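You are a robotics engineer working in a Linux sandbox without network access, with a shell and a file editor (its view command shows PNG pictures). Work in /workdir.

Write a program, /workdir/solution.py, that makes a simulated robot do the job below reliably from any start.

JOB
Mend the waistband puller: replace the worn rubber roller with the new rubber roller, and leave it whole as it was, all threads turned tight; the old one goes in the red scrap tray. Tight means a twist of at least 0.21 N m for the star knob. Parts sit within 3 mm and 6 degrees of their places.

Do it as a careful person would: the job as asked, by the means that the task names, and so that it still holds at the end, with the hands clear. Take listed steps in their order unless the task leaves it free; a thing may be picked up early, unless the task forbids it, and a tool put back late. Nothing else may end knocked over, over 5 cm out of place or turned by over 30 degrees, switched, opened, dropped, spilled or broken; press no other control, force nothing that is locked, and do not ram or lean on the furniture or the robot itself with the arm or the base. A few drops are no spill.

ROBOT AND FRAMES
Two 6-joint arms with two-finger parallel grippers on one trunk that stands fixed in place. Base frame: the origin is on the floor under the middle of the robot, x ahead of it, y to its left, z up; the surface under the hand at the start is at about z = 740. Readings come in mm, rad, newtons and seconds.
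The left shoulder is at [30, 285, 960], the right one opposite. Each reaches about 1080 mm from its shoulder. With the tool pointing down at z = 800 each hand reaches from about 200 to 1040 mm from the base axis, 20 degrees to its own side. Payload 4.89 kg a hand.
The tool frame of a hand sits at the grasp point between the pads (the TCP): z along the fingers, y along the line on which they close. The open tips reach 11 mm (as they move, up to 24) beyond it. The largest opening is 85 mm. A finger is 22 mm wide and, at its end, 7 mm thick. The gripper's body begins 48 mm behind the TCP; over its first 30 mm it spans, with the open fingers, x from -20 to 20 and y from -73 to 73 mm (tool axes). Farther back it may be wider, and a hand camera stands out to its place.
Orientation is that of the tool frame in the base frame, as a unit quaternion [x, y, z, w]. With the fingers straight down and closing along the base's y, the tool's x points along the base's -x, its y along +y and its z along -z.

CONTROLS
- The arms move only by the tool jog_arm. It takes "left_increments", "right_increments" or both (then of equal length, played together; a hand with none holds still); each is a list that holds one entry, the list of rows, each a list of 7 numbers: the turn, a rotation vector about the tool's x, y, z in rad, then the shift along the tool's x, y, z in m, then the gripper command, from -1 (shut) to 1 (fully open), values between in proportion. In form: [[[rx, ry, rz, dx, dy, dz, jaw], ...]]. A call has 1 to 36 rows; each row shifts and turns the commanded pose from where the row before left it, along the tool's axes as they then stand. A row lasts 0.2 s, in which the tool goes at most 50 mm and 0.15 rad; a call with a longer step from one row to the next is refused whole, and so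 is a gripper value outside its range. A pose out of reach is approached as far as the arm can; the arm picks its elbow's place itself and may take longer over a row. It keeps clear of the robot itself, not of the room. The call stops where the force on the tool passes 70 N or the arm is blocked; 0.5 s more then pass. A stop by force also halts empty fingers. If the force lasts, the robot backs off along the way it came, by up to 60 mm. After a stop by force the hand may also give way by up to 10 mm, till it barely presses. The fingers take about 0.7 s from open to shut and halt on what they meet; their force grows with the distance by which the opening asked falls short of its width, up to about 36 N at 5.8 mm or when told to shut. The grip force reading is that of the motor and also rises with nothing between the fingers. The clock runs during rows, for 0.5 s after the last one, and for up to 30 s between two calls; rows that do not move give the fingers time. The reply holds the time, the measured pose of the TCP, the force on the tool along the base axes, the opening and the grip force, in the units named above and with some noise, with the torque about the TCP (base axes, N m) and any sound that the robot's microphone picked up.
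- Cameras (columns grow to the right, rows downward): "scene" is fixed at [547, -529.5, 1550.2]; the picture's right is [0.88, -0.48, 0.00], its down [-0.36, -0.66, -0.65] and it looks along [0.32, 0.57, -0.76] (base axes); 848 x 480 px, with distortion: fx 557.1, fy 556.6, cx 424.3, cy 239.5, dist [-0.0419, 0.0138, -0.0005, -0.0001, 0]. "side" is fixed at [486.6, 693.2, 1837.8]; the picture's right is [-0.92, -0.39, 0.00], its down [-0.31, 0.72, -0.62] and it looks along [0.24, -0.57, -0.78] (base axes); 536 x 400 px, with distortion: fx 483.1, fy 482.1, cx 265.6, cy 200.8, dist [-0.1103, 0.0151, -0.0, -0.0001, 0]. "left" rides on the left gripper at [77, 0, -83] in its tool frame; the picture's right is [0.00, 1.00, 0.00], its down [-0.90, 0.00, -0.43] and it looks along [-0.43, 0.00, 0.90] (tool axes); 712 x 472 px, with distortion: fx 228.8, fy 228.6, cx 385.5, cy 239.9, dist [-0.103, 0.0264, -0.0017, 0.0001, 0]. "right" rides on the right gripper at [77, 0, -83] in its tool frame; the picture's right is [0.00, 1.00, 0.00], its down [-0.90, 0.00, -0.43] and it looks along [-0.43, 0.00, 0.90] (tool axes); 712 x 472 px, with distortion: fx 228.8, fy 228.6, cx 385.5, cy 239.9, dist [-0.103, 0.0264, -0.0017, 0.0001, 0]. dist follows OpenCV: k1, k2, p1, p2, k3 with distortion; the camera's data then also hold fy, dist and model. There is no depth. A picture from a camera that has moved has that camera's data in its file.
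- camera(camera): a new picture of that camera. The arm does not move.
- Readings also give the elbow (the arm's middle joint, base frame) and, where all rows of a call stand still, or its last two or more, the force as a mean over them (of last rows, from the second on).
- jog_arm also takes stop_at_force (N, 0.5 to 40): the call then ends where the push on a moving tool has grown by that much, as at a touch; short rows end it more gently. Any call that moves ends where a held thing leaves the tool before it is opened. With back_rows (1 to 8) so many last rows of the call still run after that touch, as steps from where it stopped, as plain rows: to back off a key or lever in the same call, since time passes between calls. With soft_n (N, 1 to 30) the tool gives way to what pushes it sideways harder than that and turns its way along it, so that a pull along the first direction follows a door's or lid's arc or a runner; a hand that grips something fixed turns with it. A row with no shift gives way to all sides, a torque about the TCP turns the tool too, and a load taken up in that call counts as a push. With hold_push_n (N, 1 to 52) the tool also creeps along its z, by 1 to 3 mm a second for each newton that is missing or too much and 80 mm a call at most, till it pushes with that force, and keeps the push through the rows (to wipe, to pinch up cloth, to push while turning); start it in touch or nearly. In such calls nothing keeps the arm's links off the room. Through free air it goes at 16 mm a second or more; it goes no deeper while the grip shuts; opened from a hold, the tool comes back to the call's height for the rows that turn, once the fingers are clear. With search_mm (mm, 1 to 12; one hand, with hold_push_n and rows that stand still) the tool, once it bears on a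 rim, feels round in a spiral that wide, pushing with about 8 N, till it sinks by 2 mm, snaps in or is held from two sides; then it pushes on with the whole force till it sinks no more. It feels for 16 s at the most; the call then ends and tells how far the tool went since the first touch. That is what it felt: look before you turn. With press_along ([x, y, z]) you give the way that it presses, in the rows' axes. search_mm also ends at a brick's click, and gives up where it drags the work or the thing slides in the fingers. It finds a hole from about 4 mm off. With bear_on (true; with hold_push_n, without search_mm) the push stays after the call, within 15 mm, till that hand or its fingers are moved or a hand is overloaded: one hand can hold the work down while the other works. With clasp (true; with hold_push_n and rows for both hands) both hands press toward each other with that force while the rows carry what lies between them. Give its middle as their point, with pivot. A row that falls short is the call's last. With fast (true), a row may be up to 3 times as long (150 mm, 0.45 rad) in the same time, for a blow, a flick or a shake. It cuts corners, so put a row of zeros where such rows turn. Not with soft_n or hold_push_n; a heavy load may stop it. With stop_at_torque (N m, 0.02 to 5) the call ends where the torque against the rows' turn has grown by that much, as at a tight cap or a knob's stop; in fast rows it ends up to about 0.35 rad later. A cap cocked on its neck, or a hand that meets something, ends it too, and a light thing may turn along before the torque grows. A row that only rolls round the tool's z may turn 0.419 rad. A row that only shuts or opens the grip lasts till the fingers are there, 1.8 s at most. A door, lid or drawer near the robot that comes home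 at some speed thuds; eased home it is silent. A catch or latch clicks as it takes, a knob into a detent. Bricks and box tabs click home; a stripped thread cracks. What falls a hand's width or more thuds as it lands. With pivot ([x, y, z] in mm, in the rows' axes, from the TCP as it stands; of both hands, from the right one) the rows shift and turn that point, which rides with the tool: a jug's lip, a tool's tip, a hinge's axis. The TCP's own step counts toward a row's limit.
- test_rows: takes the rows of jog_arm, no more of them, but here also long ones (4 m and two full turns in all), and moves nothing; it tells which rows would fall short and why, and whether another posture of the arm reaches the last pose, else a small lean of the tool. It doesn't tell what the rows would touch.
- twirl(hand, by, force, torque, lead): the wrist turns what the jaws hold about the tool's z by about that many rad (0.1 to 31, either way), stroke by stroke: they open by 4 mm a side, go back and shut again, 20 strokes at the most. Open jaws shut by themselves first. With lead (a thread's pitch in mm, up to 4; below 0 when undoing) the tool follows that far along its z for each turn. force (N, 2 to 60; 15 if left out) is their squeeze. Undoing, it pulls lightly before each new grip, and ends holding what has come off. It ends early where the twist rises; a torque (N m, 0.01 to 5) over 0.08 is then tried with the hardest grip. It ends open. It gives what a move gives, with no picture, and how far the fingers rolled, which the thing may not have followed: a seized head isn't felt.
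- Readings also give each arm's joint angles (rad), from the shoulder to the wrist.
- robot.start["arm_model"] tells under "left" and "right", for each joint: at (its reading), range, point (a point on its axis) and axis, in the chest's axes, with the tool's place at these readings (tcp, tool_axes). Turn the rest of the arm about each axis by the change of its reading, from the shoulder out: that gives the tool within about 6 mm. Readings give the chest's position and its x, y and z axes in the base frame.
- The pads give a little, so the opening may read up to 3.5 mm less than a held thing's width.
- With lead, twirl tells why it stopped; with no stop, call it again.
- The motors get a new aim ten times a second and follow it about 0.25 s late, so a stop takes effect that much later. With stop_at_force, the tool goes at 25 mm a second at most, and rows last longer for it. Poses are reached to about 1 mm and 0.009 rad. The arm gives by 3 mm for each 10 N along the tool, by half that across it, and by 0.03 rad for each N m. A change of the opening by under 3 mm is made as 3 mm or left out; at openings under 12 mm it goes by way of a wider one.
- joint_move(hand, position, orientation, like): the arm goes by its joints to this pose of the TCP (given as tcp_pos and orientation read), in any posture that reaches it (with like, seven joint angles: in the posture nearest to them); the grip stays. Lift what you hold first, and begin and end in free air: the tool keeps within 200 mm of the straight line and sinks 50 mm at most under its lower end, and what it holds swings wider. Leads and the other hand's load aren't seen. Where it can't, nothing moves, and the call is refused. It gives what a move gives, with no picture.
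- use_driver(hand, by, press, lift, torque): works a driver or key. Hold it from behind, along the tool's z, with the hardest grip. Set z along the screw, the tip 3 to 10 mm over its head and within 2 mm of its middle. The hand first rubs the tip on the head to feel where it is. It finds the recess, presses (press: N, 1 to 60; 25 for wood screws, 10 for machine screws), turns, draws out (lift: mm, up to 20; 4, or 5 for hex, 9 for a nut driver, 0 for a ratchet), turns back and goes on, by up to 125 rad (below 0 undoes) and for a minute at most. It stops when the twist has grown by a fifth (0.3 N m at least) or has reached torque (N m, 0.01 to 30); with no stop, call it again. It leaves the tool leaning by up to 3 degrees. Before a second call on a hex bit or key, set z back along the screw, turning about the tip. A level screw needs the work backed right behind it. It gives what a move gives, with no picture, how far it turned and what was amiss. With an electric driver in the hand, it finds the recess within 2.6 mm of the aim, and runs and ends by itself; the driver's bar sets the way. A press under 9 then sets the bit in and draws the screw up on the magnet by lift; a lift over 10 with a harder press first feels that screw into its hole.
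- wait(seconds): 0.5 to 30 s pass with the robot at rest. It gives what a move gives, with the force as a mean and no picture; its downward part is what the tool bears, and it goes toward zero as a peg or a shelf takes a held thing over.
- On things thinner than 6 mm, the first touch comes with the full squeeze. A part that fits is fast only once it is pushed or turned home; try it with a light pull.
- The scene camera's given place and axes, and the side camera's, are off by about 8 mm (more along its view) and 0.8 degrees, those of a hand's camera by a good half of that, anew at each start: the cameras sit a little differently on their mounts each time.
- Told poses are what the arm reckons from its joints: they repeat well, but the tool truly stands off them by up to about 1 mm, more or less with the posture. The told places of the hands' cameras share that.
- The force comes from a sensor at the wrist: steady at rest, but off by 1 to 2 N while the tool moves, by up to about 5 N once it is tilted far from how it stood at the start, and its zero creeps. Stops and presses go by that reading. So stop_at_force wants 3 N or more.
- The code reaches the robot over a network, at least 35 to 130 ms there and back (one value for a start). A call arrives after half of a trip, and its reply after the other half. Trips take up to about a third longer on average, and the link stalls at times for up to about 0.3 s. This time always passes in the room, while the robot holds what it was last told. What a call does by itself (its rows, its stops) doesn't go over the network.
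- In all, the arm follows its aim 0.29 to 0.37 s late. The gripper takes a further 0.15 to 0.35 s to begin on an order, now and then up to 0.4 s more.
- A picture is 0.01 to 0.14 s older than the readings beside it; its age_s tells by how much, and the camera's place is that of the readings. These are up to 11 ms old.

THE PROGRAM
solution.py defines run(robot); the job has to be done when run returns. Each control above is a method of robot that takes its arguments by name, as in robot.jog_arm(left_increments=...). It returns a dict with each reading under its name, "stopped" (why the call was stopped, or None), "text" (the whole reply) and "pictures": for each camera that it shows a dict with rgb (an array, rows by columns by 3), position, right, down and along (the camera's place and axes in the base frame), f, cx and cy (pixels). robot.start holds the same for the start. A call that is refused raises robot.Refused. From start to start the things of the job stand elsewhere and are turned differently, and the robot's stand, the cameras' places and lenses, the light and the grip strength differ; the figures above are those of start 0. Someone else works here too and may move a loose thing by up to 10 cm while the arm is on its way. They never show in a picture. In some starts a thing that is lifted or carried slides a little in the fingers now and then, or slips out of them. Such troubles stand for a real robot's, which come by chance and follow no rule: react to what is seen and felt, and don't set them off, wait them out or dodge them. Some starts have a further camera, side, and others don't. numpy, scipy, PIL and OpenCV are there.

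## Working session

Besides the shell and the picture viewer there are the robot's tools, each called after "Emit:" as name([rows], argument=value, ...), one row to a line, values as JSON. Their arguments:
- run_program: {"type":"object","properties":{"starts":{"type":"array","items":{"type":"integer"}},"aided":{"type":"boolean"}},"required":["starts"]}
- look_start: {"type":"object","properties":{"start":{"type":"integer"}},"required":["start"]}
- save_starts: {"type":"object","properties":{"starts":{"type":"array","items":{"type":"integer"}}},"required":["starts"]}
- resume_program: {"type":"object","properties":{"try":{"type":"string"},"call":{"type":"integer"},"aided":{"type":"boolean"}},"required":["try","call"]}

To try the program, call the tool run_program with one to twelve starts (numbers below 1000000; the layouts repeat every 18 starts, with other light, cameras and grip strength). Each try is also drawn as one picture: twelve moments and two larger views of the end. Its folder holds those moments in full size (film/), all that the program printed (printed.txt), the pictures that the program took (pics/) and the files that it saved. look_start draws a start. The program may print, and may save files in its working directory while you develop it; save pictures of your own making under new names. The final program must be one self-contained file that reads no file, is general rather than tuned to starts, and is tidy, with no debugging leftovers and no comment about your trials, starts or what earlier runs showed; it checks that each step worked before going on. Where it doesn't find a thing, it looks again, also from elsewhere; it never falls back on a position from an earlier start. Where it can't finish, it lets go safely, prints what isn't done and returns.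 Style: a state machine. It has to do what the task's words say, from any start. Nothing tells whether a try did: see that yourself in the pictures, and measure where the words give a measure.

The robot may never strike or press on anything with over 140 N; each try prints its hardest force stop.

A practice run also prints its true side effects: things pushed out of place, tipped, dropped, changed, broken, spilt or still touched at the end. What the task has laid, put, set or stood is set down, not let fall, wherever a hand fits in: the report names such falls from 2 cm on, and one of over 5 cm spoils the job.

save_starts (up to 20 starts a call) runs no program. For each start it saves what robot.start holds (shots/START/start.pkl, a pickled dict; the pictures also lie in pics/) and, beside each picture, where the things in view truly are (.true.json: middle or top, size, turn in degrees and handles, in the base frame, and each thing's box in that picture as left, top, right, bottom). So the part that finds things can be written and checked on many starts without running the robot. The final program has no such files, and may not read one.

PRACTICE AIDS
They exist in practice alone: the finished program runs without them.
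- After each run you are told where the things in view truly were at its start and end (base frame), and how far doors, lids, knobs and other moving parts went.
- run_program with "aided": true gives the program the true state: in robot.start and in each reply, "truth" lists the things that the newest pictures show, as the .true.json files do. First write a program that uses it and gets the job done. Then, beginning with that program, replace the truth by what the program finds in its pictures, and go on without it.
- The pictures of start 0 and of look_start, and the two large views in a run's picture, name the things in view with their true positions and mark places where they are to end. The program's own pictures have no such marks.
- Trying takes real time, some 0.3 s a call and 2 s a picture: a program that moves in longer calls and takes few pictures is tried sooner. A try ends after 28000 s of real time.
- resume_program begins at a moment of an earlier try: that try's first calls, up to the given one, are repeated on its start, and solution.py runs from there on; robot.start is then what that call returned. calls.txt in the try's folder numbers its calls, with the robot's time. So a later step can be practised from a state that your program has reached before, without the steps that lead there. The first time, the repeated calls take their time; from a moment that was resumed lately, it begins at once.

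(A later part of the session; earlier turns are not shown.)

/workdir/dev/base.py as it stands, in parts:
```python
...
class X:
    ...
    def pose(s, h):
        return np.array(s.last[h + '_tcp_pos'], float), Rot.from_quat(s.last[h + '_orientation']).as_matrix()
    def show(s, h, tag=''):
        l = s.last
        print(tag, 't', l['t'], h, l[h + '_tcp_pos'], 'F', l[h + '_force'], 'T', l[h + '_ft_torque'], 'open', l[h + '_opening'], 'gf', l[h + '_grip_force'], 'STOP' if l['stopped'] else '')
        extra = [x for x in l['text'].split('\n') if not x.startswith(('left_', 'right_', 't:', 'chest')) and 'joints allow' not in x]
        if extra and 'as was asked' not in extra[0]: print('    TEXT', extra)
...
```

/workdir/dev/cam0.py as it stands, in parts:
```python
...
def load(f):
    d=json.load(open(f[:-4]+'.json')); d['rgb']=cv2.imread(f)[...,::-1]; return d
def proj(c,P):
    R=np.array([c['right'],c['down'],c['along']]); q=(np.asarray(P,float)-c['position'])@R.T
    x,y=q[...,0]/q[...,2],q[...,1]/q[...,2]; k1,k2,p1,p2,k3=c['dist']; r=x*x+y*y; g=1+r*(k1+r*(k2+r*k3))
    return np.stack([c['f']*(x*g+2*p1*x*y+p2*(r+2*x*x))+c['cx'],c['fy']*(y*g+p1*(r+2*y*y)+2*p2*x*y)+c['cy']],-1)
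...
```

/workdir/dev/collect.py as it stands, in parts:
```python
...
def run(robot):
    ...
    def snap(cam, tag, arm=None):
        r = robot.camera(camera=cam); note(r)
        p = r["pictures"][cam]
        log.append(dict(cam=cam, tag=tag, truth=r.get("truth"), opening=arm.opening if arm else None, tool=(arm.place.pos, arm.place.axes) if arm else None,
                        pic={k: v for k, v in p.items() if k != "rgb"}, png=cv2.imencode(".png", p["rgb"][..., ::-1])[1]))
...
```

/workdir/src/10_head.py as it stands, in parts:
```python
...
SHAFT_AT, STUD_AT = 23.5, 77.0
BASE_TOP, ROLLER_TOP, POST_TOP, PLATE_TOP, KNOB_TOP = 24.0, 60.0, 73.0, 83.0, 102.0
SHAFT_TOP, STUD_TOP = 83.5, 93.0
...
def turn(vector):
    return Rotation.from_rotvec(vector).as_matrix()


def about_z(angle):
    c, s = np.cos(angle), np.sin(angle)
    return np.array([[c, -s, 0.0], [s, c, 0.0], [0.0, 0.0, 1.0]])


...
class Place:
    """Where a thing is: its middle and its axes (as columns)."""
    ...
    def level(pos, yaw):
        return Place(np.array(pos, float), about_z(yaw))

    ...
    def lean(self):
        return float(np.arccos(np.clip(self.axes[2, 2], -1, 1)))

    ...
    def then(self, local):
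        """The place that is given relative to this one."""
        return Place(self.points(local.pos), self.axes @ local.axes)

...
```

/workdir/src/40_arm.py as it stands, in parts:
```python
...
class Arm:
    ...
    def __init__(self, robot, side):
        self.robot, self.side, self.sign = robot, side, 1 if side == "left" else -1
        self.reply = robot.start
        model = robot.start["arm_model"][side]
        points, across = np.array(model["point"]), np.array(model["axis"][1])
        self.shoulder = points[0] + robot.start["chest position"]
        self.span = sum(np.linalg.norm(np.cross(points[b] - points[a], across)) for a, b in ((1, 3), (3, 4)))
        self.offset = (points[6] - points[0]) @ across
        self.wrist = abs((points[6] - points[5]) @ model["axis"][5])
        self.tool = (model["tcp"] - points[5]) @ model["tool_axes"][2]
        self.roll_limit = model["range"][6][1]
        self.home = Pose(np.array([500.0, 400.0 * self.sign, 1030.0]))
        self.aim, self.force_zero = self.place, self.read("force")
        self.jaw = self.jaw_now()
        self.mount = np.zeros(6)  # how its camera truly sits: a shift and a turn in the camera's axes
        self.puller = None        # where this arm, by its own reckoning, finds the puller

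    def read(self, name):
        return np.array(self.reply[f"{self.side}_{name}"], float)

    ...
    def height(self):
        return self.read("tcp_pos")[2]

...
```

View /workdir/v/a.png

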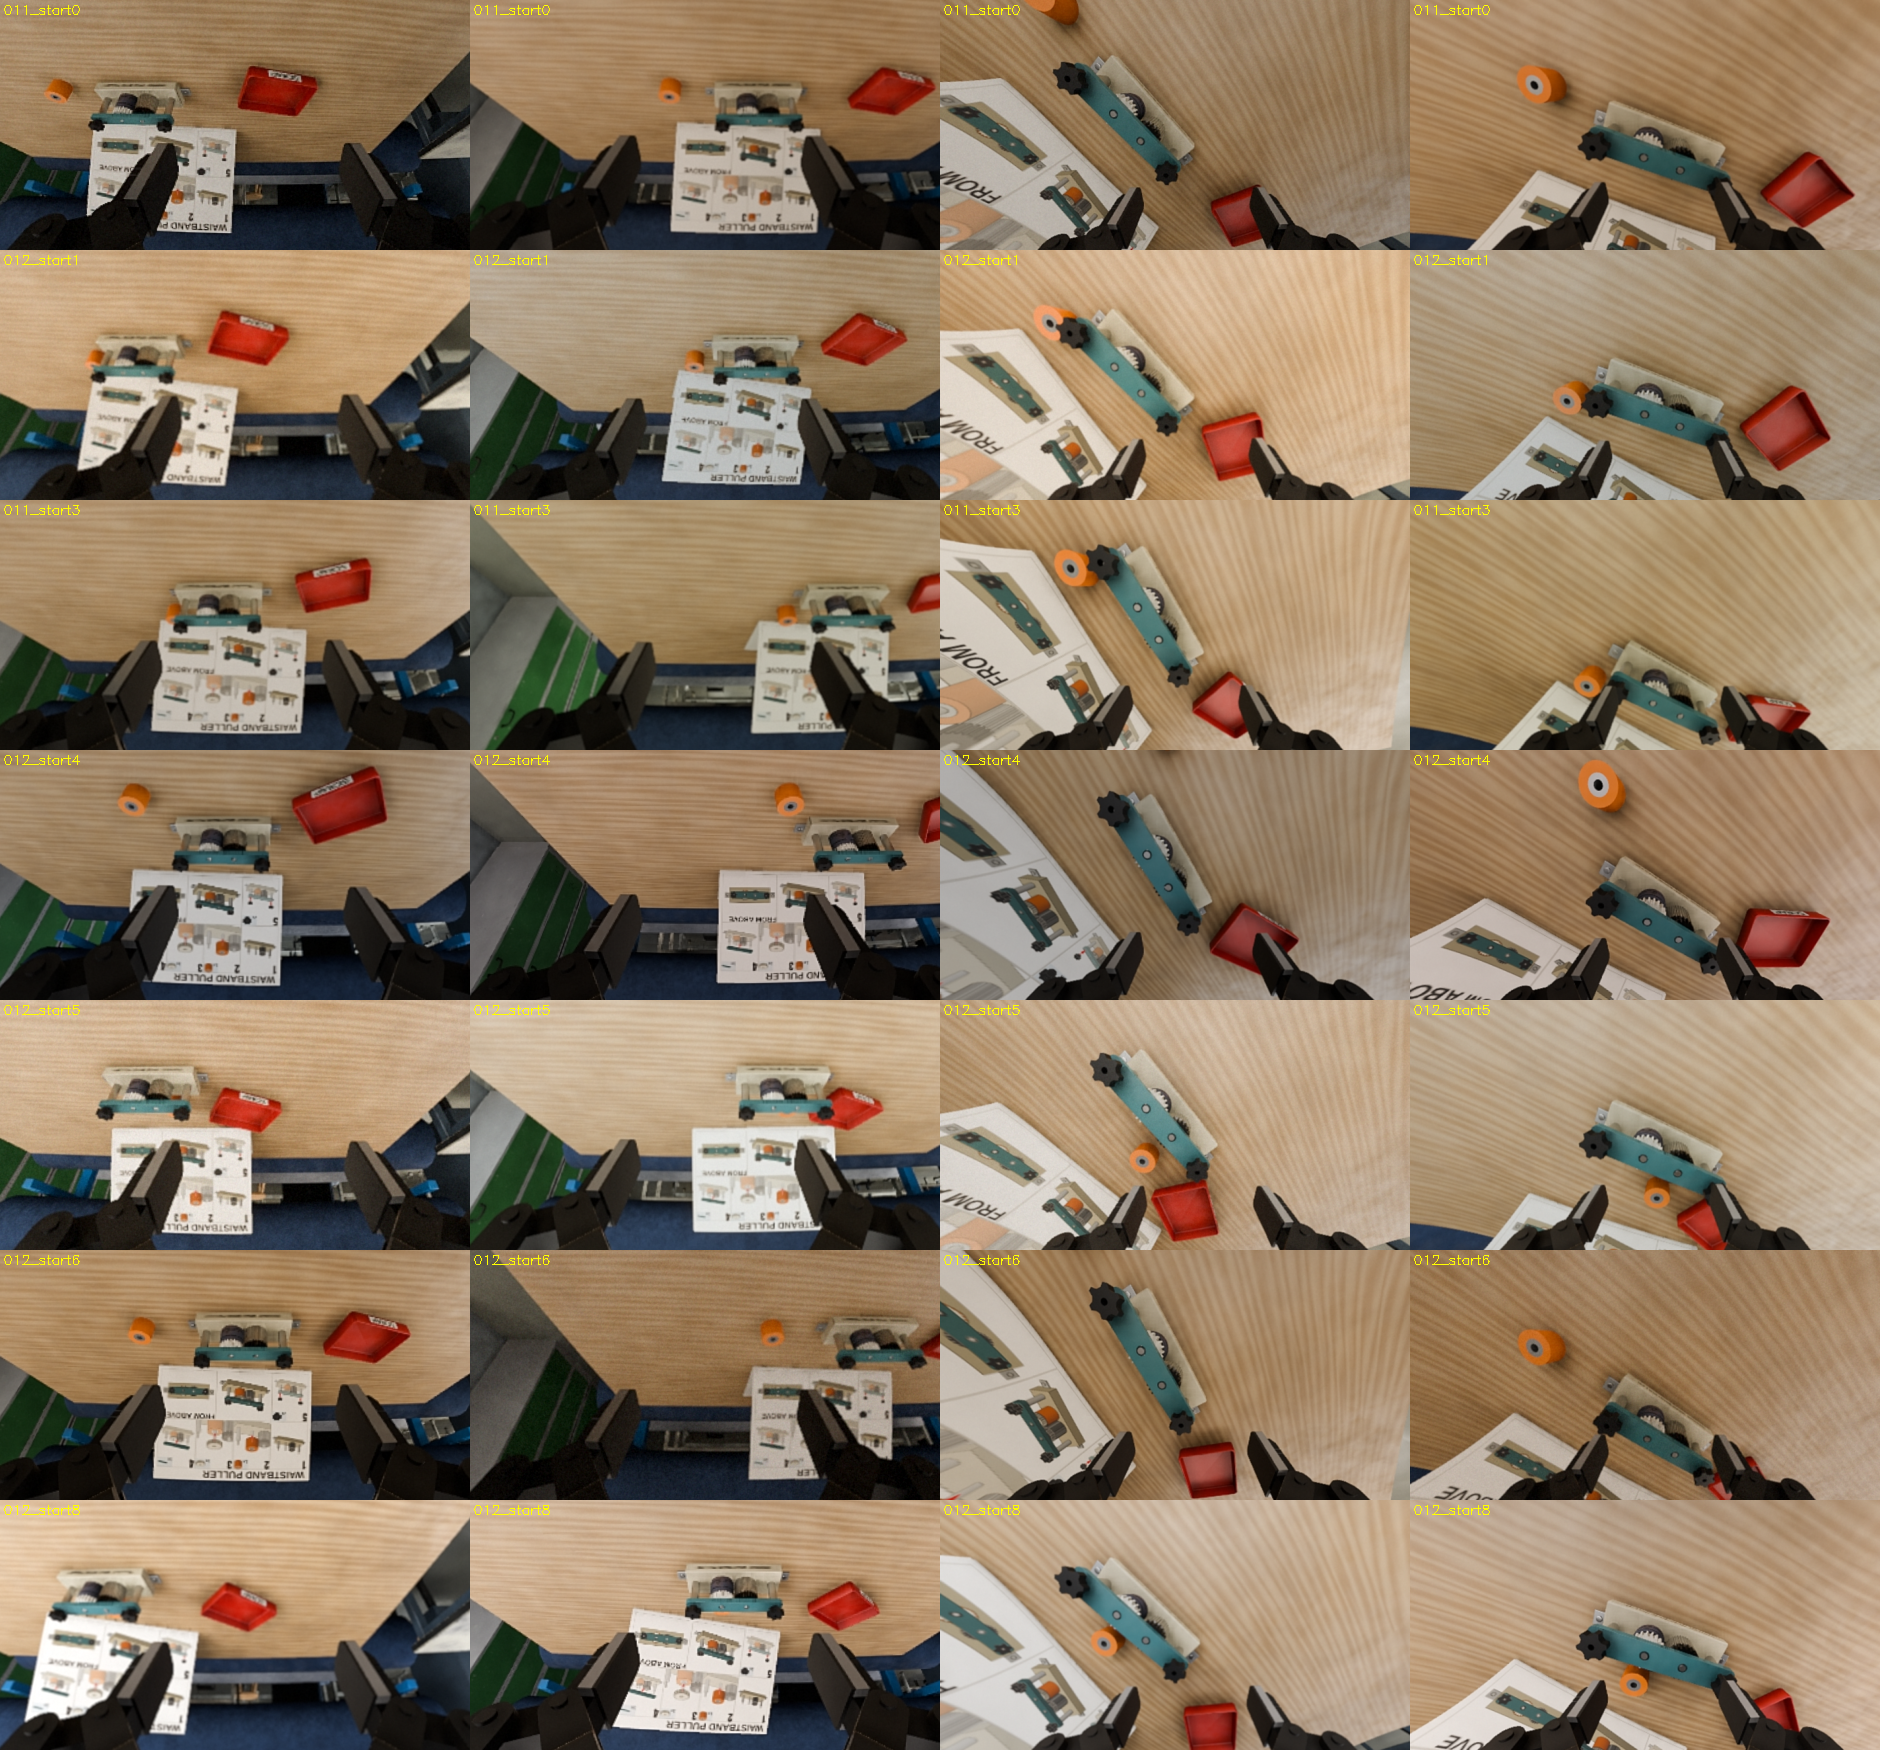

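View /workdir/v/b.png

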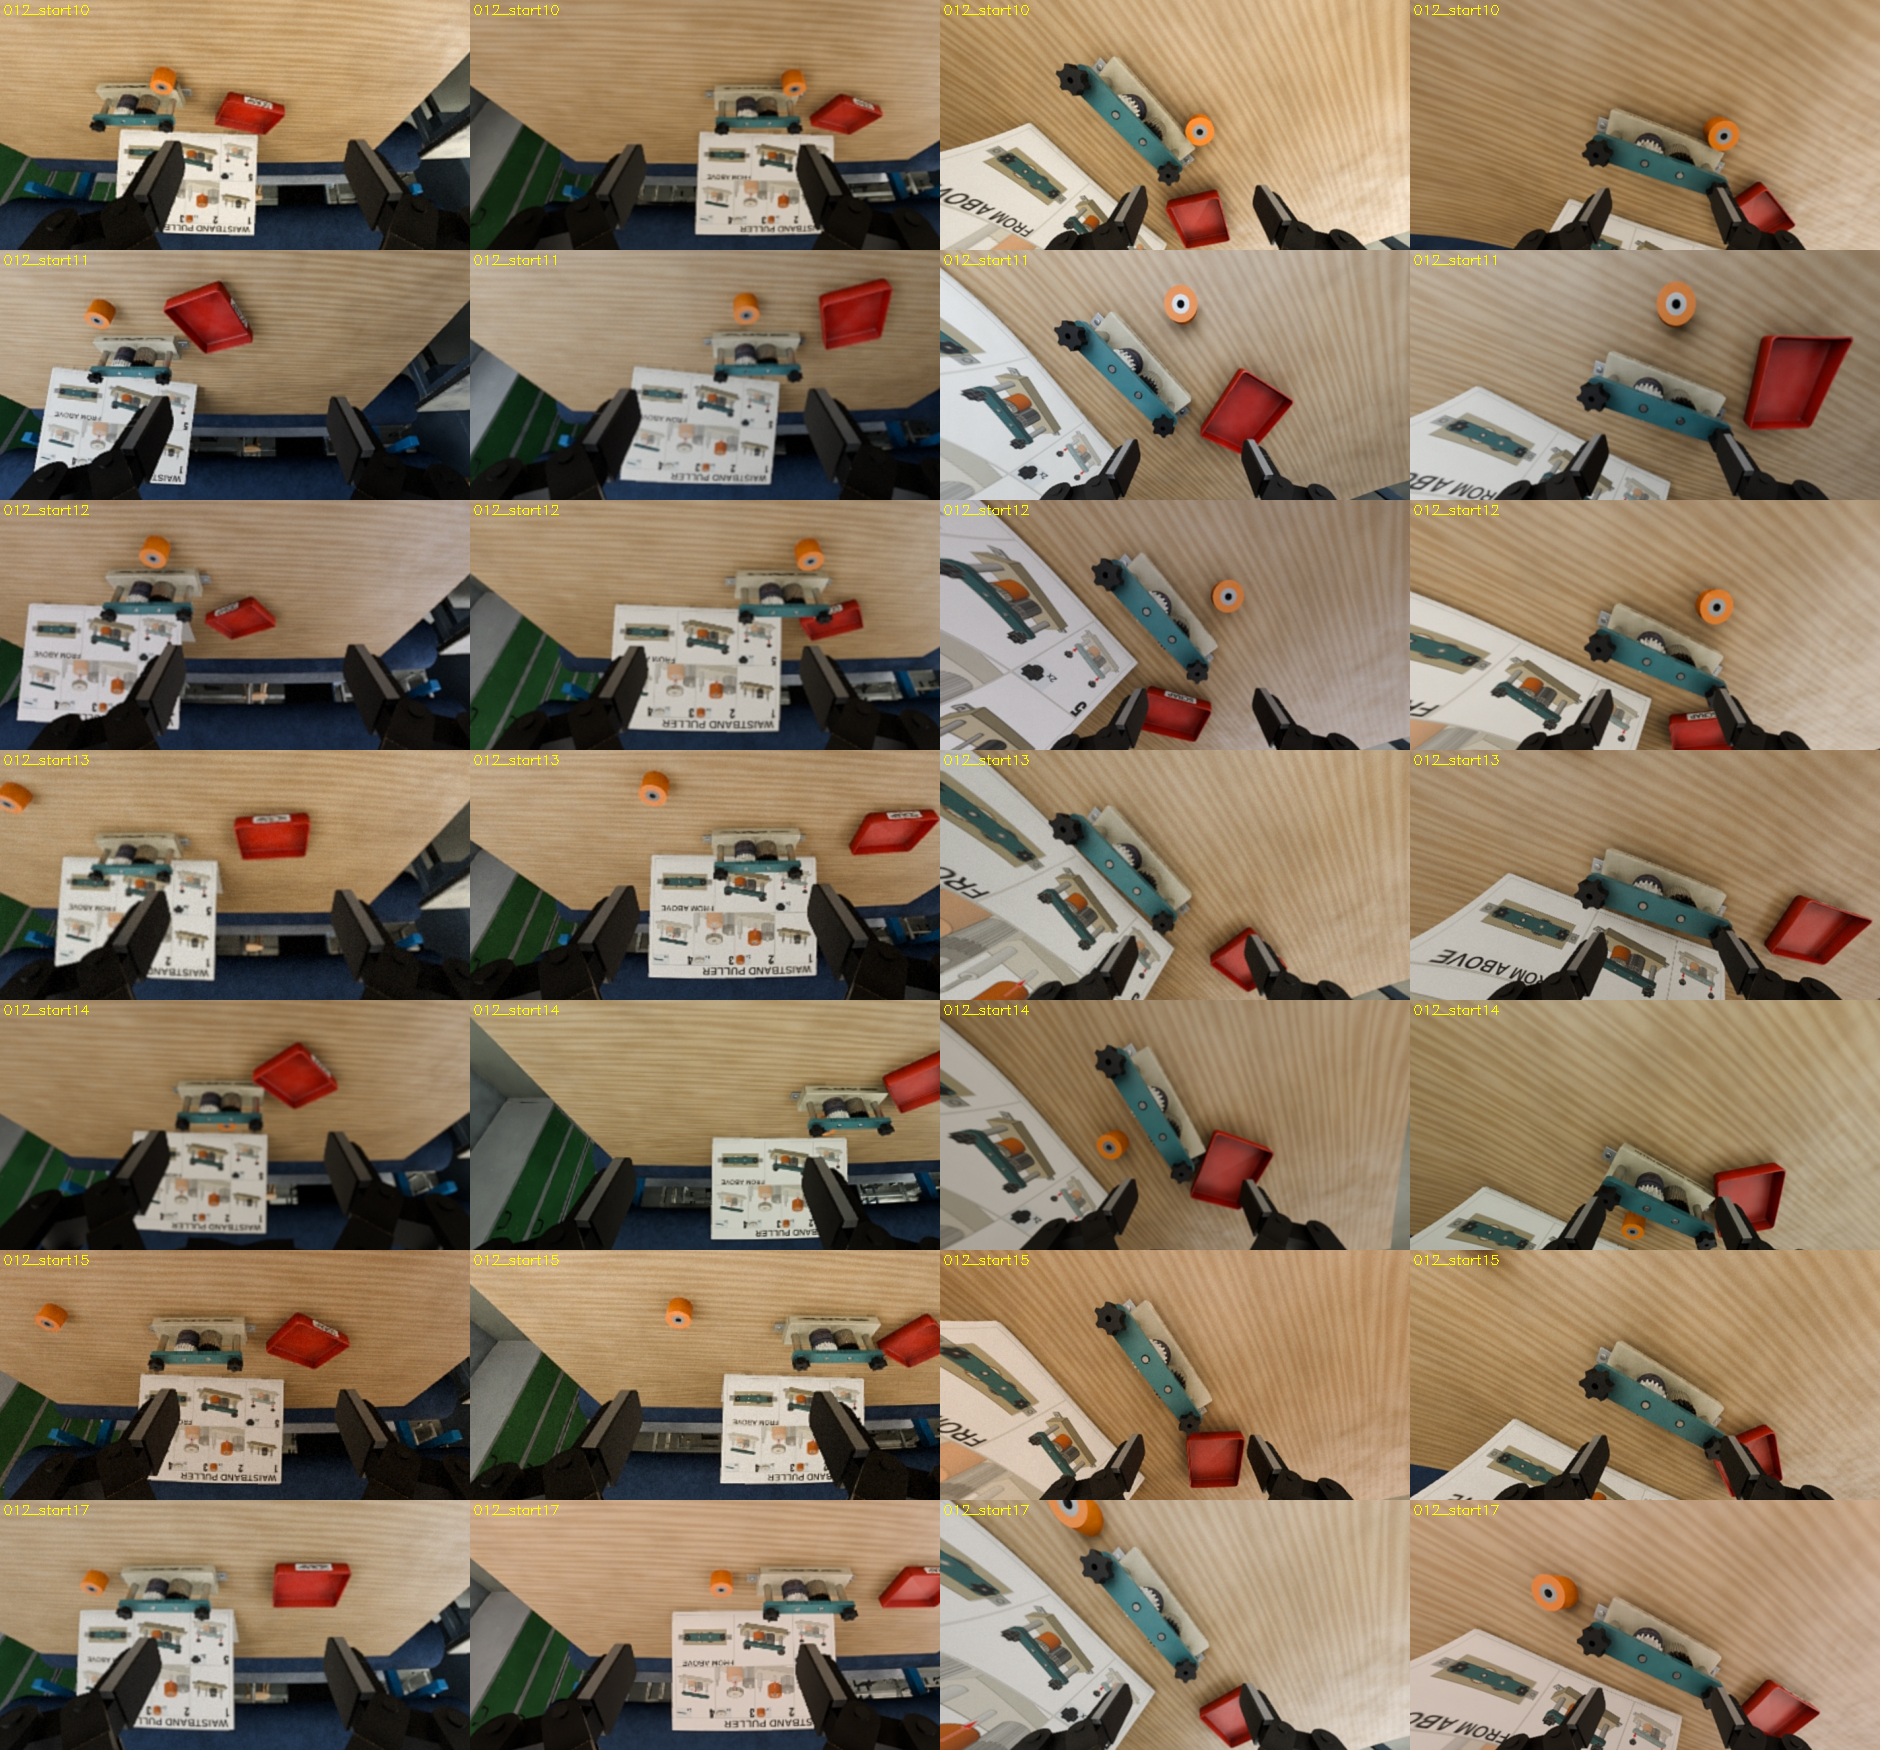

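```bash
cd /workdir; cat > dev/t2.py <<'E'
import pickle,glob,cv2,numpy as np,sys
sys.path.insert(0,'dev'); from cam0 import proj
st={}
def add(k,v): st.setdefault(k,[]).append(v)
for f in sorted(glob.glob('data/01*.pkl'),key=lambda s:int(s.split('start')[1][:-4])):
    L=pickle.load(open(f,'rb'))['log']; white={}
    T={}
    for l in L:
        for t in l['truth']: T.setdefault(t['name'],t)
    line=f[9:-4]
    for l in L:
        if l['cam']=='scene': continue
        im=cv2.GaussianBlur(cv2.imdecode(l['png'],1)[...,::-1].astype(np.float32),(0,0),1)
        lo=im.min(2); w=np.median(im[lo>np.percentile(lo,99)],0)
        if l['tag']=='lookout': white[l['cam']]=w
        W=white[l['cam']]; b=im/W
        tab=np.median(b[:200].reshape(-1,3),0)
        if l['tag']=='lookout': line+=' | %s %s tab %s'%(l['cam'][0],w.round(),tab.round(2))
        add('table',tab)
        if l['tag']=='lookout': continue
        def samp(k,P):
            u=proj(l['pic'],P)
            if 5<u[0]<707 and 5<u[1]<260: add(k,b[int(u[1]),int(u[0])])
        c=np.array(T['bearing plate']['centre'])
        samp('teal',c+(0,0,5)); samp('teal',c+(0,45,5)); samp('teal',c+(0,-45,5))
        samp('knob',c+(0,84,24)); samp('knob',c+(0,-70,24))
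        t=T['red scrap tray']; samp('red',t.get('top',t.get('centre')))
        if l['tag'].startswith('new'):
            q=np.array(T['new rubber roller']['centre'])
            for a in range(0,360,60): samp('orange',q+(17*np.cos(np.radians(a)),17*np.sin(np.radians(a)),18))
    print(line)
for k,v in st.items():
    v=np.array(v); print(k,len(v))
    for n,x in (('G',v[:,1]),('max',v.max(1)),('R/G',v[:,0]/v[:,1]),('B/G',v[:,2]/v[:,1])): print('   ',n,np.percentile(x,[0,3,10,50,90,97,100]).round(2))
E
python3 dev/t2.py
```

```text
start0 | l [191. 184. 176.] tab [0.83 0.71 0.56] | r [192. 181. 169.] tab [0.86 0.74 0.59]
start1 | l [230. 221. 206.] tab [0.89 0.78 0.66] | r [189. 192. 191.] tab [0.92 0.81 0.68]
start3 | l [204. 198. 187.] tab [0.88 0.77 0.64] | r [192. 189. 175.] tab [0.9  0.8  0.67]
start4 | l [191. 190. 188.] tab [0.85 0.73 0.59] | r [194. 183. 177.] tab [0.87 0.75 0.62]
start5 | l [234. 227. 219.] tab [0.89 0.8  0.69] | r [228. 229. 225.] tab [0.92 0.83 0.73]
start6 | l [211. 201. 190.] tab [0.83 0.71 0.57] | r [184. 173. 161.] tab [0.85 0.73 0.59]
start8 | l [254. 252. 249.] tab [0.88 0.76 0.65] | r [235. 228. 222.] tab [0.84 0.74 0.63]
start10 | l [249. 244. 229.] tab [0.82 0.7  0.57] | r [207. 198. 184.] tab [0.83 0.73 0.59]
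start11 | l [208. 211. 213.] tab [0.83 0.72 0.6 ] | r [193. 194. 192.] tab [0.86 0.77 0.66]
start12 | l [201. 198. 202.] tab [0.82 0.72 0.6 ] | r [199. 195. 187.] tab [0.84 0.74 0.62]
start13 | l [213. 211. 203.] tab [0.86 0.74 0.6 ] | r [205. 202. 193.] tab [0.88 0.76 0.63]
start14 | l [194. 190. 177.] tab [0.84 0.72 0.59] | r [202. 203. 190.] tab [0.89 0.78 0.64]
start15 | l [195. 178. 161.] tab [0.87 0.76 0.61] | r [219. 211. 198.] tab [0.9  0.79 0.64]
start17 | l [223. 222. 216.] tab [0.82 0.73 0.62] | r [217. 200. 188.] tab [0.93 0.84 0.72]
table 184
    G [0.58 0.61 0.64 0.72 0.8  0.83 0.88]
    max [0.67 0.71 0.75 0.83 0.91 0.94 0.98]
    R/G [1.09 1.11 1.12 1.15 1.19 1.2  1.24]
    B/G [0.74 0.77 0.78 0.82 0.87 0.88 0.92]
teal 330
    G [0.22 0.37 0.4  0.5  0.62 0.65 0.72]
    max [0.23 0.39 0.42 0.52 0.64 0.68 0.79]
    R/G [0.42 0.47 0.52 0.59 0.67 0.72 1.04]
    B/G [0.97 0.99 1.   1.04 1.08 1.11 1.12]
knob 141
    G [0.   0.02 0.08 0.19 0.34 0.58 0.68]
    max [0.   0.02 0.09 0.2  0.35 0.63 0.75]
    R/G [0.55 0.89 0.96 1.02 1.14 1.23 1.29]
    B/G [0.65 0.71 0.81 0.97 1.04 1.08 1.44]
red 65
    G [0.12 0.15 0.18 0.28 0.46 0.54 0.62]
    max [0.64 0.69 0.76 0.83 0.92 0.96 1.03]
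    R/G [1.57 1.8  1.93 2.97 4.36 4.89 5.67]
    B/G [0.29 0.39 0.66 0.88 0.94 0.97 0.98]
orange 84
    G [0.41 0.49 0.5  0.6  0.66 0.69 0.78]
    max [0.61 0.73 0.81 1.   1.09 1.12 1.14]
    R/G [1.06 1.25 1.47 1.69 1.81 1.82 1.96]
    B/G [0.07 0.13 0.17 0.4  0.65 0.81 0.96]
```

```bash
cd /workdir; cat > src/20_shapes.py <<'E'
# ------------------------------------------------------------------------------------------ shapes

def ring(radius, count=36):
    angles = np.arange(count) * 2 * np.pi / count
    return radius * np.c_[np.cos(angles), np.sin(angles)]


def oblong(length, width, corner):
    arcs = ring(corner, 16)
    return np.vstack([arcs + (sx * (length / 2 - corner), sy * (width / 2 - corner))
                      for sx in (-1, 1) for sy in (-1, 1)])


def prism(outline, low, high):
    return np.vstack([np.c_[outline, np.full(len(outline), z)] for z in (low, high)])


def box(xs, ys, zs):
    return np.array([(x, y, z) for x in xs for y in ys for z in zs], float)


def spokes(count, root, root_width, tip, tip_width, low, high):
    """A star with an even count of points, as bars through its middle."""
    bar = np.array([(sx * r, sy * w / 2) for r, w in ((root, root_width), (tip, tip_width))
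                    for sx in (-1, 1) for sy in (-1, 1)])
    return [prism(bar, low, high) @ about_z(k * 2 * np.pi / count).T for k in range(count // 2)]


@dataclass(frozen=True, eq=False)
class Kind:
    """A sort of thing. Its own frame lies in its middle, with z up and x along its length."""
    colour: str
    length: float
    width: float
    height: float
    pieces: list             # convex bodies that make up its outline
    holes: tuple = ()        # (x, radius) of the discs on its faces that are not of its colour
    period: float = 0.0      # the turn about z after which it looks the same; 0 if it is round
    tips_over: float = 0.0   # how far over its foot the fingertips end when they grip it


KNOB = Kind("black", 31, 31, 19, [prism(ring(11.3), -4, 9.5), prism(ring(10), -9.5, -4)]
            + spokes(6, 10, 7.5, 15.4, 3.6, -4, 9.5), period=np.pi / 3, tips_over=3)
PLATE = Kind("teal", 182, 32, 10, [prism(oblong(182, 32, 8), -5, 5)], period=np.pi, tips_over=1.8,
             holes=((-STUD_AT, 3.8), (-SHAFT_AT, 5.5), (SHAFT_AT, 5.5), (STUD_AT, 3.8)))
GEAR = Kind("white", 46, 46, 12, [prism(ring(20.5), -6, 6)] + spokes(22, 20, 3.6, 23, 2, -6, 6),
            holes=((0, 5.3),), period=np.pi / 11, tips_over=2)
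WORN = Kind("black", 46, 46, 36, [prism(ring(23), -18, 18)], holes=((0, 12),), tips_over=7)
NEW = replace(WORN, colour="orange")
TRAY = Kind("red", 138, 108, 30, [prism(oblong(138, 108, 8), -15, 15)], period=np.pi)
TRAY_FLOOR = 4.0

# The instruction card leans back; its frame lies at half its height over the middle of its front foot.
CARD_RUN, CARD_DEPTH = 134.0, 193.0
CARD = Kind("white", 420, 420, 265,
            [np.vstack([box((0,), (-210, 210), (-132.5,)), box((CARD_RUN,), (-210, 210), (132.5,))])], period=2 * np.pi)

# What stays of the puller when it is stripped, in its frame: x points from the steel roller to the rubber one.
FRAME = [box((-95, 95), (-35, 35), (0, BASE_TOP)), box((-114, 114), (-12, 12), (0, 8)),
         prism(ring(23) - (SHAFT_AT, 0), BASE_TOP, POST_TOP),
         *[prism(ring(8) + (x, 0), BASE_TOP, POST_TOP) for x in (-STUD_AT, STUD_AT)],
         *[prism(ring(3) + (x, 0), POST_TOP, STUD_TOP) for x in (-STUD_AT, STUD_AT)],
         *[prism(ring(5) + (x, 0), BASE_TOP, SHAFT_TOP) for x in (-SHAFT_AT, SHAFT_AT)]]


def tip_reach(opening):
    """How far the fingertips reach beyond the TCP; they swing on 57.5 mm links."""
    return np.sqrt(57.5 ** 2 - (opening / 2 - 5.5) ** 2) - 33


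def finger_pieces(opening):
    """The two fingers and their links as convex bodies in the tool frame."""
    pad, tip = opening / 2, tip_reach(opening)
    one = [box((-11, 11), (pad, pad + 7), (tip - 38, tip)),
           box((-8, 8), (pad, pad + 10), (tip - 38, tip - 6)),
           np.vstack([box((-19, 19), (pad - 1, pad + 13), (tip - 40,)), box((-19, 19), (5, 21), (-85,))]),
           box((-14, 14), (pad, pad + 30), (tip - 58, tip - 44)),
           np.vstack([box((-14, 14), (pad + 19, pad + 32), (tip - 45,)), box((-14, 14), (25, 73), (-80,))])]
    return one + [piece * (1, -1, 1) for piece in one] + [box((-20, 20), (-25, 25), (-90, -50))]


def hand_points(opening):
    """Points on the hand's outside, in the tool frame, close enough together to check clearances."""
    pad, tip = opening / 2, tip_reach(opening)
    finger = np.vstack([box(np.linspace(-11, 11, 5), (pad, pad + 7), (tip,)),
                        box((-11, 0, 11), (pad, pad + 10), np.arange(tip - 36, tip, 8)),
                        box((-19, -10, 0, 10, 19), np.linspace(pad, pad + 32, 5), (tip - 42,)),
                        box((-20, 0, 20), np.arange(3, 74, 10), (-50, -75))])
    wrist = [np.c_[ring(radius, 24), np.full(24, z)] for radius, z in ((40, -88), (42, -140), (60, -200), (60, -290))]
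    camera = box(np.arange(45, 106, 6), np.arange(-15, 16, 6), (-77,))
    connector = box((-60, -50, -40), (-16, -8, 0, 8, 16), (-78,))
    return np.vstack([finger, finger * (1, -1, 1), *wrist, camera, connector])


def column(place, length, width, top, corner=0.0, shift=(0, 0)):
    """An obstacle that stands on the table, with a rounded oblong for its footprint."""
    return (*place.points((*shift, 0))[:2], place.yaw, length / 2 - corner, width / 2 - corner, corner, top)


def clearance(points, columns):
    """The least distance from the points to the columns; below 0 where one lies inside."""
    x, y, yaw, half_length, half_width, corner, top = np.array(columns).T
    dx, dy = points[:, :1] - x, points[:, 1:2] - y
    u = np.abs(dx * np.cos(yaw) + dy * np.sin(yaw)) - half_length
    v = np.abs(dy * np.cos(yaw) - dx * np.sin(yaw)) - half_width
    beside = np.hypot(np.maximum(u, 0), np.maximum(v, 0)) + np.minimum(np.maximum(u, v), 0) - corner
    return float(np.maximum(beside, points[:, 2:] - top).min())


E
cat > src/30_vision.py <<'E'
# ------------------------------------------------------------------------------------------ vision

def ramp(values, none, full):
    return np.clip((values - none) / (full - none), 0, 1)


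def sample(image, pixels):
    pixels = pixels.astype(np.float32)
    return cv2.remap(image, pixels[..., 0], pixels[..., 1], cv2.INTER_LINEAR, borderMode=cv2.BORDER_REPLICATE)


def shrunk(mask, pixels):
    return cv2.erode(mask.astype(np.uint8), np.ones((3, 3), np.uint8), iterations=pixels) > 0


def grown(mask, pixels):
    return ~shrunk(~mask, pixels)


def white_point(rgb):
    """The colour of the palest things in a picture."""
    smooth = cv2.GaussianBlur(rgb.astype(np.float32), (0, 0), 1)
    palest = smooth.min(axis=2)
    return np.median(smooth[palest >= np.percentile(palest, 99)], axis=0)


def camera_of(picture):
    return Place(np.array(picture["position"], float), np.array([picture[k] for k in ("right", "down", "along")]).T)


def nudged(place, change):
    return place.then(Place(change[:3], turn(change[3:])))


class View:
    """A hand camera's picture, rid of its distortion and colour cast, and where it was taken."""

    def __init__(self, picture, arm):
        self.arm, self.told = arm, camera_of(picture)
        self.tool = self.told.then(arm.tool_from_camera)
        self.focus = np.array([picture["f"], picture.get("fy", picture["f"])])
        self.middle = np.array([picture["cx"], picture["cy"]])
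        lens = np.array([[self.focus[0], 0, self.middle[0]], [0, self.focus[1], self.middle[1]], [0, 0, 1]])
        rgb = cv2.undistort(picture["rgb"], lens, np.array(picture.get("dist", np.zeros(5)), float))
        self.rgb = cv2.GaussianBlur((rgb / arm.white).astype(np.float32), (0, 0), 0.7)
        self.opening = arm.opening

        red, green, blue = np.moveaxis(self.rgb, 2, 0) + 0.02
        bright = self.rgb.max(axis=2)
        warmth, redness, yellowness = 1 - blue / red, 1 - green / red, (green - blue) / np.maximum(red - blue, 0.05)
        teal = ramp(red / green, 0.88, 0.76) * ramp(green, 0.08, 0.14) * ramp(abs(blue / green - 1.03), 0.3, 0.2)
        self.colours = {
            "teal": teal,
            "orange": ramp(redness, 0.23, 0.31) * ramp(yellowness, 0.2, 0.3) * ramp(red, 0.25, 0.4),
            "red": ramp(redness, 0.26, 0.4) * ramp(yellowness, 0.3, 0.2) * ramp(red, 0.12, 0.22),
            "white": ramp(abs(warmth), 0.16, 0.09) * ramp(bright, 0.45, 0.6),
            "black": ramp(bright, 0.52, 0.36) * ramp(red - blue, 0.14, 0.08) * (1 - teal)}

    @property
    def camera(self):
        return nudged(self.told, self.arm.mount)

    def project(self, points, camera=None):
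        camera = camera or self.camera
        local = (points - camera.pos) @ camera.axes
        return self.middle + self.focus * local[:, :2] / np.maximum(local[:, 2:], 5.0)

    def on_level(self, pixels, z):
        """Where the rays of these pixels come down to that height."""
        camera = self.camera
        rays = np.c_[(pixels - self.middle) / self.focus, np.ones(len(pixels))] @ camera.axes.T
        return camera.pos + rays * (z - camera.pos[2]) / np.minimum(rays[:, 2:], -0.05)

    def mask(self, bodies):
        """The pixels that these convex bodies cover."""
        canvas, camera = np.zeros(self.rgb.shape[:2], np.uint8), self.camera
        for body in bodies:
            hull = cv2.convexHull(np.round(8 * self.project(body, camera)).astype(np.int32))
            cv2.fillConvexPoly(canvas, hull, 1, shift=3)
        return canvas > 0

    def free(self, bodies=(), margin=2):
        """The pixels that neither the fingers nor these bodies cover."""
        fingers = [self.tool.points(piece) for piece in finger_pieces(self.opening)]
        free = ~grown(self.mask([*fingers, *bodies]), margin)
        free[:2] = free[-2:] = free[:, :2] = free[:, -2:] = False
        return free

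    def rims(self, kind, place):
        """The rims of a thing's holes on the face that is turned to the camera, in its own frame."""
        z = np.copysign(kind.height / 2, place.local(self.camera).pos[2])
        return [np.c_[ring(radius, 24) + (x, 0), np.full(24, z)] for x, radius in kind.holes]

    def outline(self, kind, place):
        """Points on the visible edges of a thing (in its own frame), and their outward normals in the picture."""
        camera, edges, hulls = self.camera, [], []
        for body in kind.pieces + self.rims(kind, place):
            pixels = self.project(place.points(body), camera)
            order = cv2.convexHull(pixels.astype(np.float32), returnPoints=False)[:, 0]
            order = np.r_[order, order[0]]
            steps = np.diff(pixels[order], axis=0)
            lengths = np.linalg.norm(steps, axis=1) + 1e-9
            normals, ends = steps[:, ::-1] * (1, -1) / lengths[:, None], np.r_[0, np.cumsum(lengths)]
            marks = np.arange(0, ends[-1], max(1.5, ends[-1] / 300))
            points = np.column_stack([np.interp(marks, ends, axis) for axis in body[order].T])
            edges.append((points, normals[np.searchsorted(ends, marks, "right") - 1]))
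            hulls.append((normals, np.sum(normals * pixels[order[:-1]], axis=1)))
        count = len(kind.pieces)
        points, normals = map(np.vstack, zip(*edges[:count]))
        pixels = self.project(place.points(points), camera)
        outside = np.all([(pixels @ sides.T - offsets).max(axis=1) > -0.2 for sides, offsets in hulls[:count]], axis=0)
        return (np.vstack([points[outside]] + [rim for rim, _ in edges[count:]]),
                np.vstack([normals[outside]] + [-inward for _, inward in edges[count:]]))

    def edges(self, kind, place, free, reach):
        """Pairs each point of a thing's outline with the edge of its colour that lies within reach of it."""
        points, normals = self.outline(kind, place)
        pixels = self.project(place.points(points))
        steps = np.arange(-reach - 2, reach + 2.1, 0.5)
        lines = pixels[:, None] + normals[:, None] * steps[:, None]
        rgb, colour = sample(self.rgb, lines), sample(self.colours[kind.colour], lines)
        seen = sample(free.astype(np.float32), lines) > 0.99
        slope = np.linalg.norm(rgb[:, 2:] - rgb[:, :-2], axis=2)
        before, here, after = slope[:, 2:-4], slope[:, 3:-3], slope[:, 4:-2]
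        merit = (np.sqrt(here) * (here >= np.maximum(before, after)) * (here > 0.015) * seen[:, 4:-4]
                 * colour[:, :-8] * (1 - 0.6 * colour[:, 8:]) * np.exp(-0.5 * (steps[4:-4] / reach) ** 2))
        best = np.arange(len(points)), merit.argmax(axis=1)
        peak = 0.25 * (before - after)[best] / np.minimum((before + after - 2 * here)[best], -1e-6)
        good = (merit[best] > 0.04) & seen[:, len(steps) // 2]
        targets = pixels + normals * (steps[4:-4][best[1]] + peak)[:, None]
        return points[good], normals[good], targets[good]

    def match(self, kind, place, free):
        """How well a thing at this place explains the picture: 1 if its colour fills its outline and ends there."""
        shape = self.mask([place.points(piece) for piece in kind.pieces])
        holes = grown(self.mask([place.points(rim) for rim in self.rims(kind, place)]), 1)
        inside, around = shrunk(shape, 1) & ~holes & free, grown(shape, 5) & ~grown(shape, 2) & free
        camera = self.camera
        corners = self.project(place.points(np.vstack(kind.pieces)), camera)
        if inside.sum() < 0.2 * cv2.contourArea(cv2.convexHull(corners.astype(np.float32))) + 20 or around.sum() < 20:
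            return 0.0
        colour = self.colours[kind.colour]
        return float(colour[inside].mean() - colour[around].mean())


def fit(scene, guess, spread, reaches=(8, 5, 3, 2)):
    """Adjusts the unknowns until the outlines lie on the edges in the pictures.

    scene(unknowns) lists (view, camera, kind, place, free pixels); spread tells how sure the guess is.
    Each outline may stand off its edges by a fraction of a pixel all round, as blur makes it do.
    """
    guess, spread = np.array(guess, float), np.array(spread, float)
    unknowns, count = guess, len(guess)
    for reach in reaches:
        pairs = []
        for view, camera, kind, place, free in scene(unknowns):
            pairs.append(view.edges(kind, view.camera.then(camera.local(place)), free, reach))

        def misses(scaled):
            found = [0.6 * scaled]
            for (view, camera, _, place, _), (points, normals, targets), blur in zip(
                    scene(guess + spread * scaled[:count]), pairs, 0.4 * scaled[count:]):
                miss = np.sum((view.project(place.points(points), camera) - targets) * normals, axis=1) + blur
                found.append(0.25 * reach * np.arcsinh(miss / (0.2 * reach)) / (1 + abs(miss) / reach) ** 0.3)
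            return np.concatenate(found)

        scaled = least_squares(misses, np.r_[(unknowns - guess) / spread, np.zeros(len(pairs))], max_nfev=12).x
        unknowns = guess + spread * scaled[:count]
    return unknowns


def refine(view, kind, place, free, reaches=(8, 5, 3, 2)):
    """Fits a thing that rests near this place: it may have shifted and turned, but keeps its height and lean."""
    def moved(unknowns):
        return Place(place.pos + (*unknowns[:2], 0), about_z(unknowns[2]) @ place.axes)

    camera = view.camera
    place = moved(fit(lambda u: [(view, camera, kind, moved(u), free)], np.zeros(3), (30, 30, 0.5), reaches))
    return view.match(kind, place, free), place


def blobs(view, colour, free, z):
    """Each patch of a colour, as the points on the level z that its pixels show."""
    patches = grown(shrunk((view.colours[colour] > 0.5) & free, 1), 2)
    count, labels, stats, _ = cv2.connectedComponentsWithStats(patches.astype(np.uint8))
    largest = [k for k in 1 + np.argsort(-stats[1:, cv2.CC_STAT_AREA])[:12] if stats[k, cv2.CC_STAT_AREA] > 50]
    return [view.on_level(np.argwhere(labels == k)[:, ::-1], z) for k in largest]


E
cat > dev/lib.py <<'E'
import pickle,glob,cv2,numpy as np,sys,types,time
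np.set_printoptions(precision=2, suppress=True, linewidth=200)
src=''.join(open(f).read() for f in sorted(glob.glob('/workdir/src/*.py')))
open('/workdir/dev/sol.py','w').write(src)
sys.path.insert(0,'/workdir/dev')
import sol
from sol import *
def files(p='data/01[12]*.pkl'): return sorted(glob.glob(p),key=lambda s:int(s.split('start')[1][:-4]))
def pic(l): return dict(l['pic'],rgb=np.ascontiguousarray(cv2.imdecode(l['png'],1)[...,::-1]))
def fakearm(D,side):
    st=D['start']; tool=Place(np.array(st[side+'_tcp_pos']),Rotation.from_quat(st[side+'_orientation']).as_matrix())
    lo=[l for l in D['log'] if l['cam']==side][0]
    return types.SimpleNamespace(side=side,tool_from_camera=camera_of(st['pictures'][side]).local(tool),white=white_point(pic(lo)['rgb']),mount=np.zeros(6),opening=85.)
def view(l,arm):
    arm.opening=l['opening']; return View(pic(l),arm)
def truths(D):
    T={}
    for l in D['log']:
        for t in l['truth']: T.setdefault(t['name'],t)
    return T
def draw(v,items,crop=None,s=3,free=None,gamma=.8,size=None):
    im=(np.clip(v.rgb,0,1.1)/1.1)**gamma*255; im=im[...,::-1].astype(np.uint8).copy()
    if free is not None: im[~free]=(im[~free]*.7+(60,0,60)).astype(np.uint8)
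    im=cv2.resize(im,None,fx=s,fy=s,interpolation=cv2.INTER_CUBIC); P=[]
    for kind,place in items:
        p,n=v.outline(kind,place); u=v.project(place.points(p)); P.append(u)
        for a in u: cv2.circle(im,tuple(np.round((a+.5)*s-.5).astype(int).tolist()),0 if s<4 else 1,(0,255,0),-1)
    if crop=='auto':
        P=np.vstack(P); c=(P.min(0)+P.max(0))/2; h=max((P.max(0)-P.min(0)).max()/2+12,25)
        M=np.float32([[1,0,-(c[0]-h)*s],[0,1,-(c[1]-h)*s]]); im=cv2.warpAffine(im,M,(int(2*h*s),)*2)
        if size: im=cv2.resize(im,(size,size),interpolation=cv2.INTER_AREA)
    elif crop: im=im[crop[1]*s:crop[3]*s,crop[0]*s:crop[2]*s]
    return im
def sheet(ims,cols,out='v/a.png',labels=None):
    H=max(i.shape[0] for i in ims); W=max(i.shape[1] for i in ims); rows=(len(ims)+cols-1)//cols
    S=np.zeros((rows*H,cols*W,3),np.uint8)
    for k,i in enumerate(ims):
        S[k//cols*H:k//cols*H+i.shape[0],k%cols*W:k%cols*W+i.shape[1]]=i
        if labels: cv2.putText(S,labels[k],(k%cols*W+3,k//cols*H+13),0,0.45,(0,255,255),1)
    cv2.imwrite(out,S)
E
cat > dev/t3.py <<'E'
from lib import *
def calibrate(views,puller,knob_yaws):
    def layout(u):
        p=Place.level(puller.pos+(*u[:2],0),puller.yaw+u[2])
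        return p,[(PLATE,p.then(Place.level((0,0,78),0)))]+[(KNOB,p.then(Place.level((x,0,92.5),y))) for x,y in zip((-77,77),u[3:5])]
    arm=views[0].arm
    u=np.r_[0,0,0,knob_yaws,np.zeros(6)]
    for reaches in ((12,8,6),(4,3,2)):
        things=layout(u)[1]; arm.mount=u[5:]
        frees=[(v.free([p.points(q) for k,p in things[1:] for q in k.pieces]),v.free()) for v in views]
        def scene(u):
            things=layout(u)[1]
            return [(v,nudged(v.told,u[5:]),k,p,f[k is KNOB]) for v,f in zip(views,frees) for k,p in things]
        u=fit(scene,u,(15,15,.1,.5,.5,5,5,5,.01,.01,.01),reaches)
    arm.mount=u[5:]
    return u,layout(u)
ims=[]
for f in files():
    D=pickle.load(open(f,'rb')); T=truths(D); c=np.array(T['bearing plate']['centre'],float)
    for side in ('left','right'):
        arm=fakearm(D,side); t=time.time()
        V=[view(l,arm) for l in D['log'] if l['cam']==side and l['tag']=='calib']
        u,(p,things)=calibrate(V,Place.level((c[0]+3,c[1]-3,740),-np.pi/2+.02),(0,0))
        print(f[9:-4],side,(p.pos-c)[:2],'yaw %.2f'%(np.degrees(p.yaw)+90),np.degrees(u[3:5]).round(),u[5:8],np.degrees(u[8:]),'%.1fs'%(time.time()-t),np.round([v.match(*things[0],v.free([q[1].points(b) for q in things[1:] for b in KNOB.pieces])) for v in V],2))
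        if len(ims)<8: ims+=[draw(v,things,'auto',4,size=560) for v in V]
sheet(ims,4)
E
python3 dev/t3.py
```

```text
start0 left [-1.18 -0.34] yaw 0.10 [19. 20.] [-0.7  -0.24  1.54] [ 0.06 -0.06 -0.04] 1.1s [0.96 0.98 0.97 0.98]
start0 right [-0.41  0.35] yaw 0.13 [19. 20.] [3.56 1.96 2.65] [-0.3  -0.08 -0.08] 1.2s [0.97 0.96 0.97 0.97]
start1 left [ 0.22 -0.18] yaw 0.14 [19. 20.] [-0.72 -3.07 -2.04] [-0.18 -0.12  0.29] 1.1s [0.93 0.97 0.95 0.9 ]
start1 right [ 0.48 -0.47] yaw -0.44 [20. 20.] [ 2.79 -5.48 -3.89] [-0.09  0.06  0.36] 1.1s [0.96 0.96 0.95 0.95]
start3 left [-0.08 -0.55] yaw -0.43 [19. 20.] [6.74 0.11 2.19] [-0.01  0.62  0.75] 1.4s [0.96 0.96 0.95 0.97]
start3 right [ 0.38 -0.33] yaw -0.19 [19. 20.] [-3.14 -1.01 -1.87] [ 0.08 -0.11  0.33] 1.2s [0.97 0.97 0.95 0.97]
start4 left [0.66 1.  ] yaw 0.32 [20. 20.] [-2.67  4.01  4.91] [ 0.38  0.15 -0.75] 1.1s [0.97 0.98 0.97 0.99]
start4 right [-0.8   0.09] yaw 0.84 [20. 20.] [ 0.87 -1.25  3.35] [-0.07  0.78 -0.72] 1.1s [0.98 0.98 0.99 0.99]
start5 left [-0.34 -0.62] yaw -0.27 [ 20. -40.] [-3.79  0.64  2.39] [-0.    0.09  0.05] 1.1s [0.95 0.96 0.96 0.92]
start5 right [0.1  0.87] yaw 0.73 [20. 20.] [ 5.07 -0.75 -1.35] [-0.2   0.47 -0.57] 1.0s [0.97 0.97 0.96 0.94]
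start6 left [0.08 0.21] yaw -0.01 [19. 20.] [3.   4.07 8.6 ] [-0.33  0.16  0.1 ] 1.2s [0.97 0.97 0.96 0.99]
start6 right [ 0.53 -0.47] yaw -0.47 [20. 20.] [ 4.29 -0.38 -0.31] [-0.44  0.14  0.42] 1.3s [0.97 0.96 0.95 0.98]
start8 left [0.5  0.88] yaw 0.52 [19. 20.] [ 1.33 -0.2   2.3 ] [-0.1   0.45 -0.23] 1.1s [0.95 0.97 0.96 0.95]
start8 right [-0.3  1. ] yaw 0.76 [19. 20.] [0.57 5.64 7.77] [ 0.22  0.78 -1.14] 1.2s [0.97 0.98 0.97 0.98]
start10 left [0.16 1.14] yaw 0.56 [20. 20.] [-4.32  0.89  0.98] [ 0.15  0.36 -0.58] 1.1s [0.96 0.98 0.98 0.98]
start10 right [0.04 0.98] yaw 1.06 [20. 20.] [ 3.37 -3.06 -5.5 ] [ 0.18  0.25 -0.9 ] 1.1s [0.97 0.97 0.97 0.98]
start11 left [0.42 0.16] yaw 0.01 [19. 20.] [ 3.96 -3.56 -4.19] [ 0.07 -0.   -0.19] 1.2s [0.97 0.99 0.99 0.99]
start11 right [-0.52  0.8 ] yaw 1.14 [19. 20.] [1.54 1.81 4.58] [ 0.06  0.66 -1.04] 1.2s [0.98 0.99 0.98 0.98]
start12 left [0.15 0.81] yaw 0.97 [20. 20.] [-3.59 -1.44 -1.29] [ 0.02  0.1  -0.73] 1.1s [0.98 0.98 0.98 0.99]
start12 right [-0.45  0.85] yaw 0.22 [20. 20.] [ 0.52 -3.43 -5.17] [ 0.18  0.63 -0.29] 1.1s [0.97 0.98 0.97 0.98]
start13 left [0.3  0.84] yaw 0.29 [19. 20.] [3.99 0.35 1.  ] [-0.31  0.06 -0.09] 1.2s [0.95 0.96 0.98 0.97]
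start13 right [ 0.1  -0.54] yaw -0.35 [-37.  20.] [1.   2.87 6.52] [-0.66  0.59  0.83] 1.1s [0.97 0.97 0.97 0.98]
start14 left [-0.42 -0.35] yaw -0.81 [19. 20.] [ 4.84  4.49 -4.05] [-0.06  0.09  0.28] 1.2s [0.96 0.97 0.97 0.97]
start14 right [-0.59  0.45] yaw 0.29 [19. 20.] [ 4.11 -6.72  6.61] [ 0.12  0.12 -0.06] 1.1s [0.99 0.98 0.98 0.99]
start15 left [0.37 0.23] yaw 0.28 [20. 20.] [ 0.23  0.77 -2.29] [ 0.04 -0.25 -0.44] 1.1s [0.98 0.97 0.97 0.99]
start15 right [ 0.4  -1.37] yaw -0.42 [20. 20.] [1.51 0.96 7.48] [-0.18 -0.33 -0.  ] 1.1s [0.98 0.97 0.97 0.98]
start17 left [-0.37  0.19] yaw 0.61 [19. 20.] [7.48 2.63 2.98] [ 0.03  0.33 -0.35] 1.0s [0.98 0.97 0.97 0.97]
start17 right [-0.34 -0.08] yaw 0.12 [20. 20.] [ 6.5  -2.1   1.85] [-0.34  0.13 -0.06] 1.2s [0.98 0.98 0.98 0.98]
```

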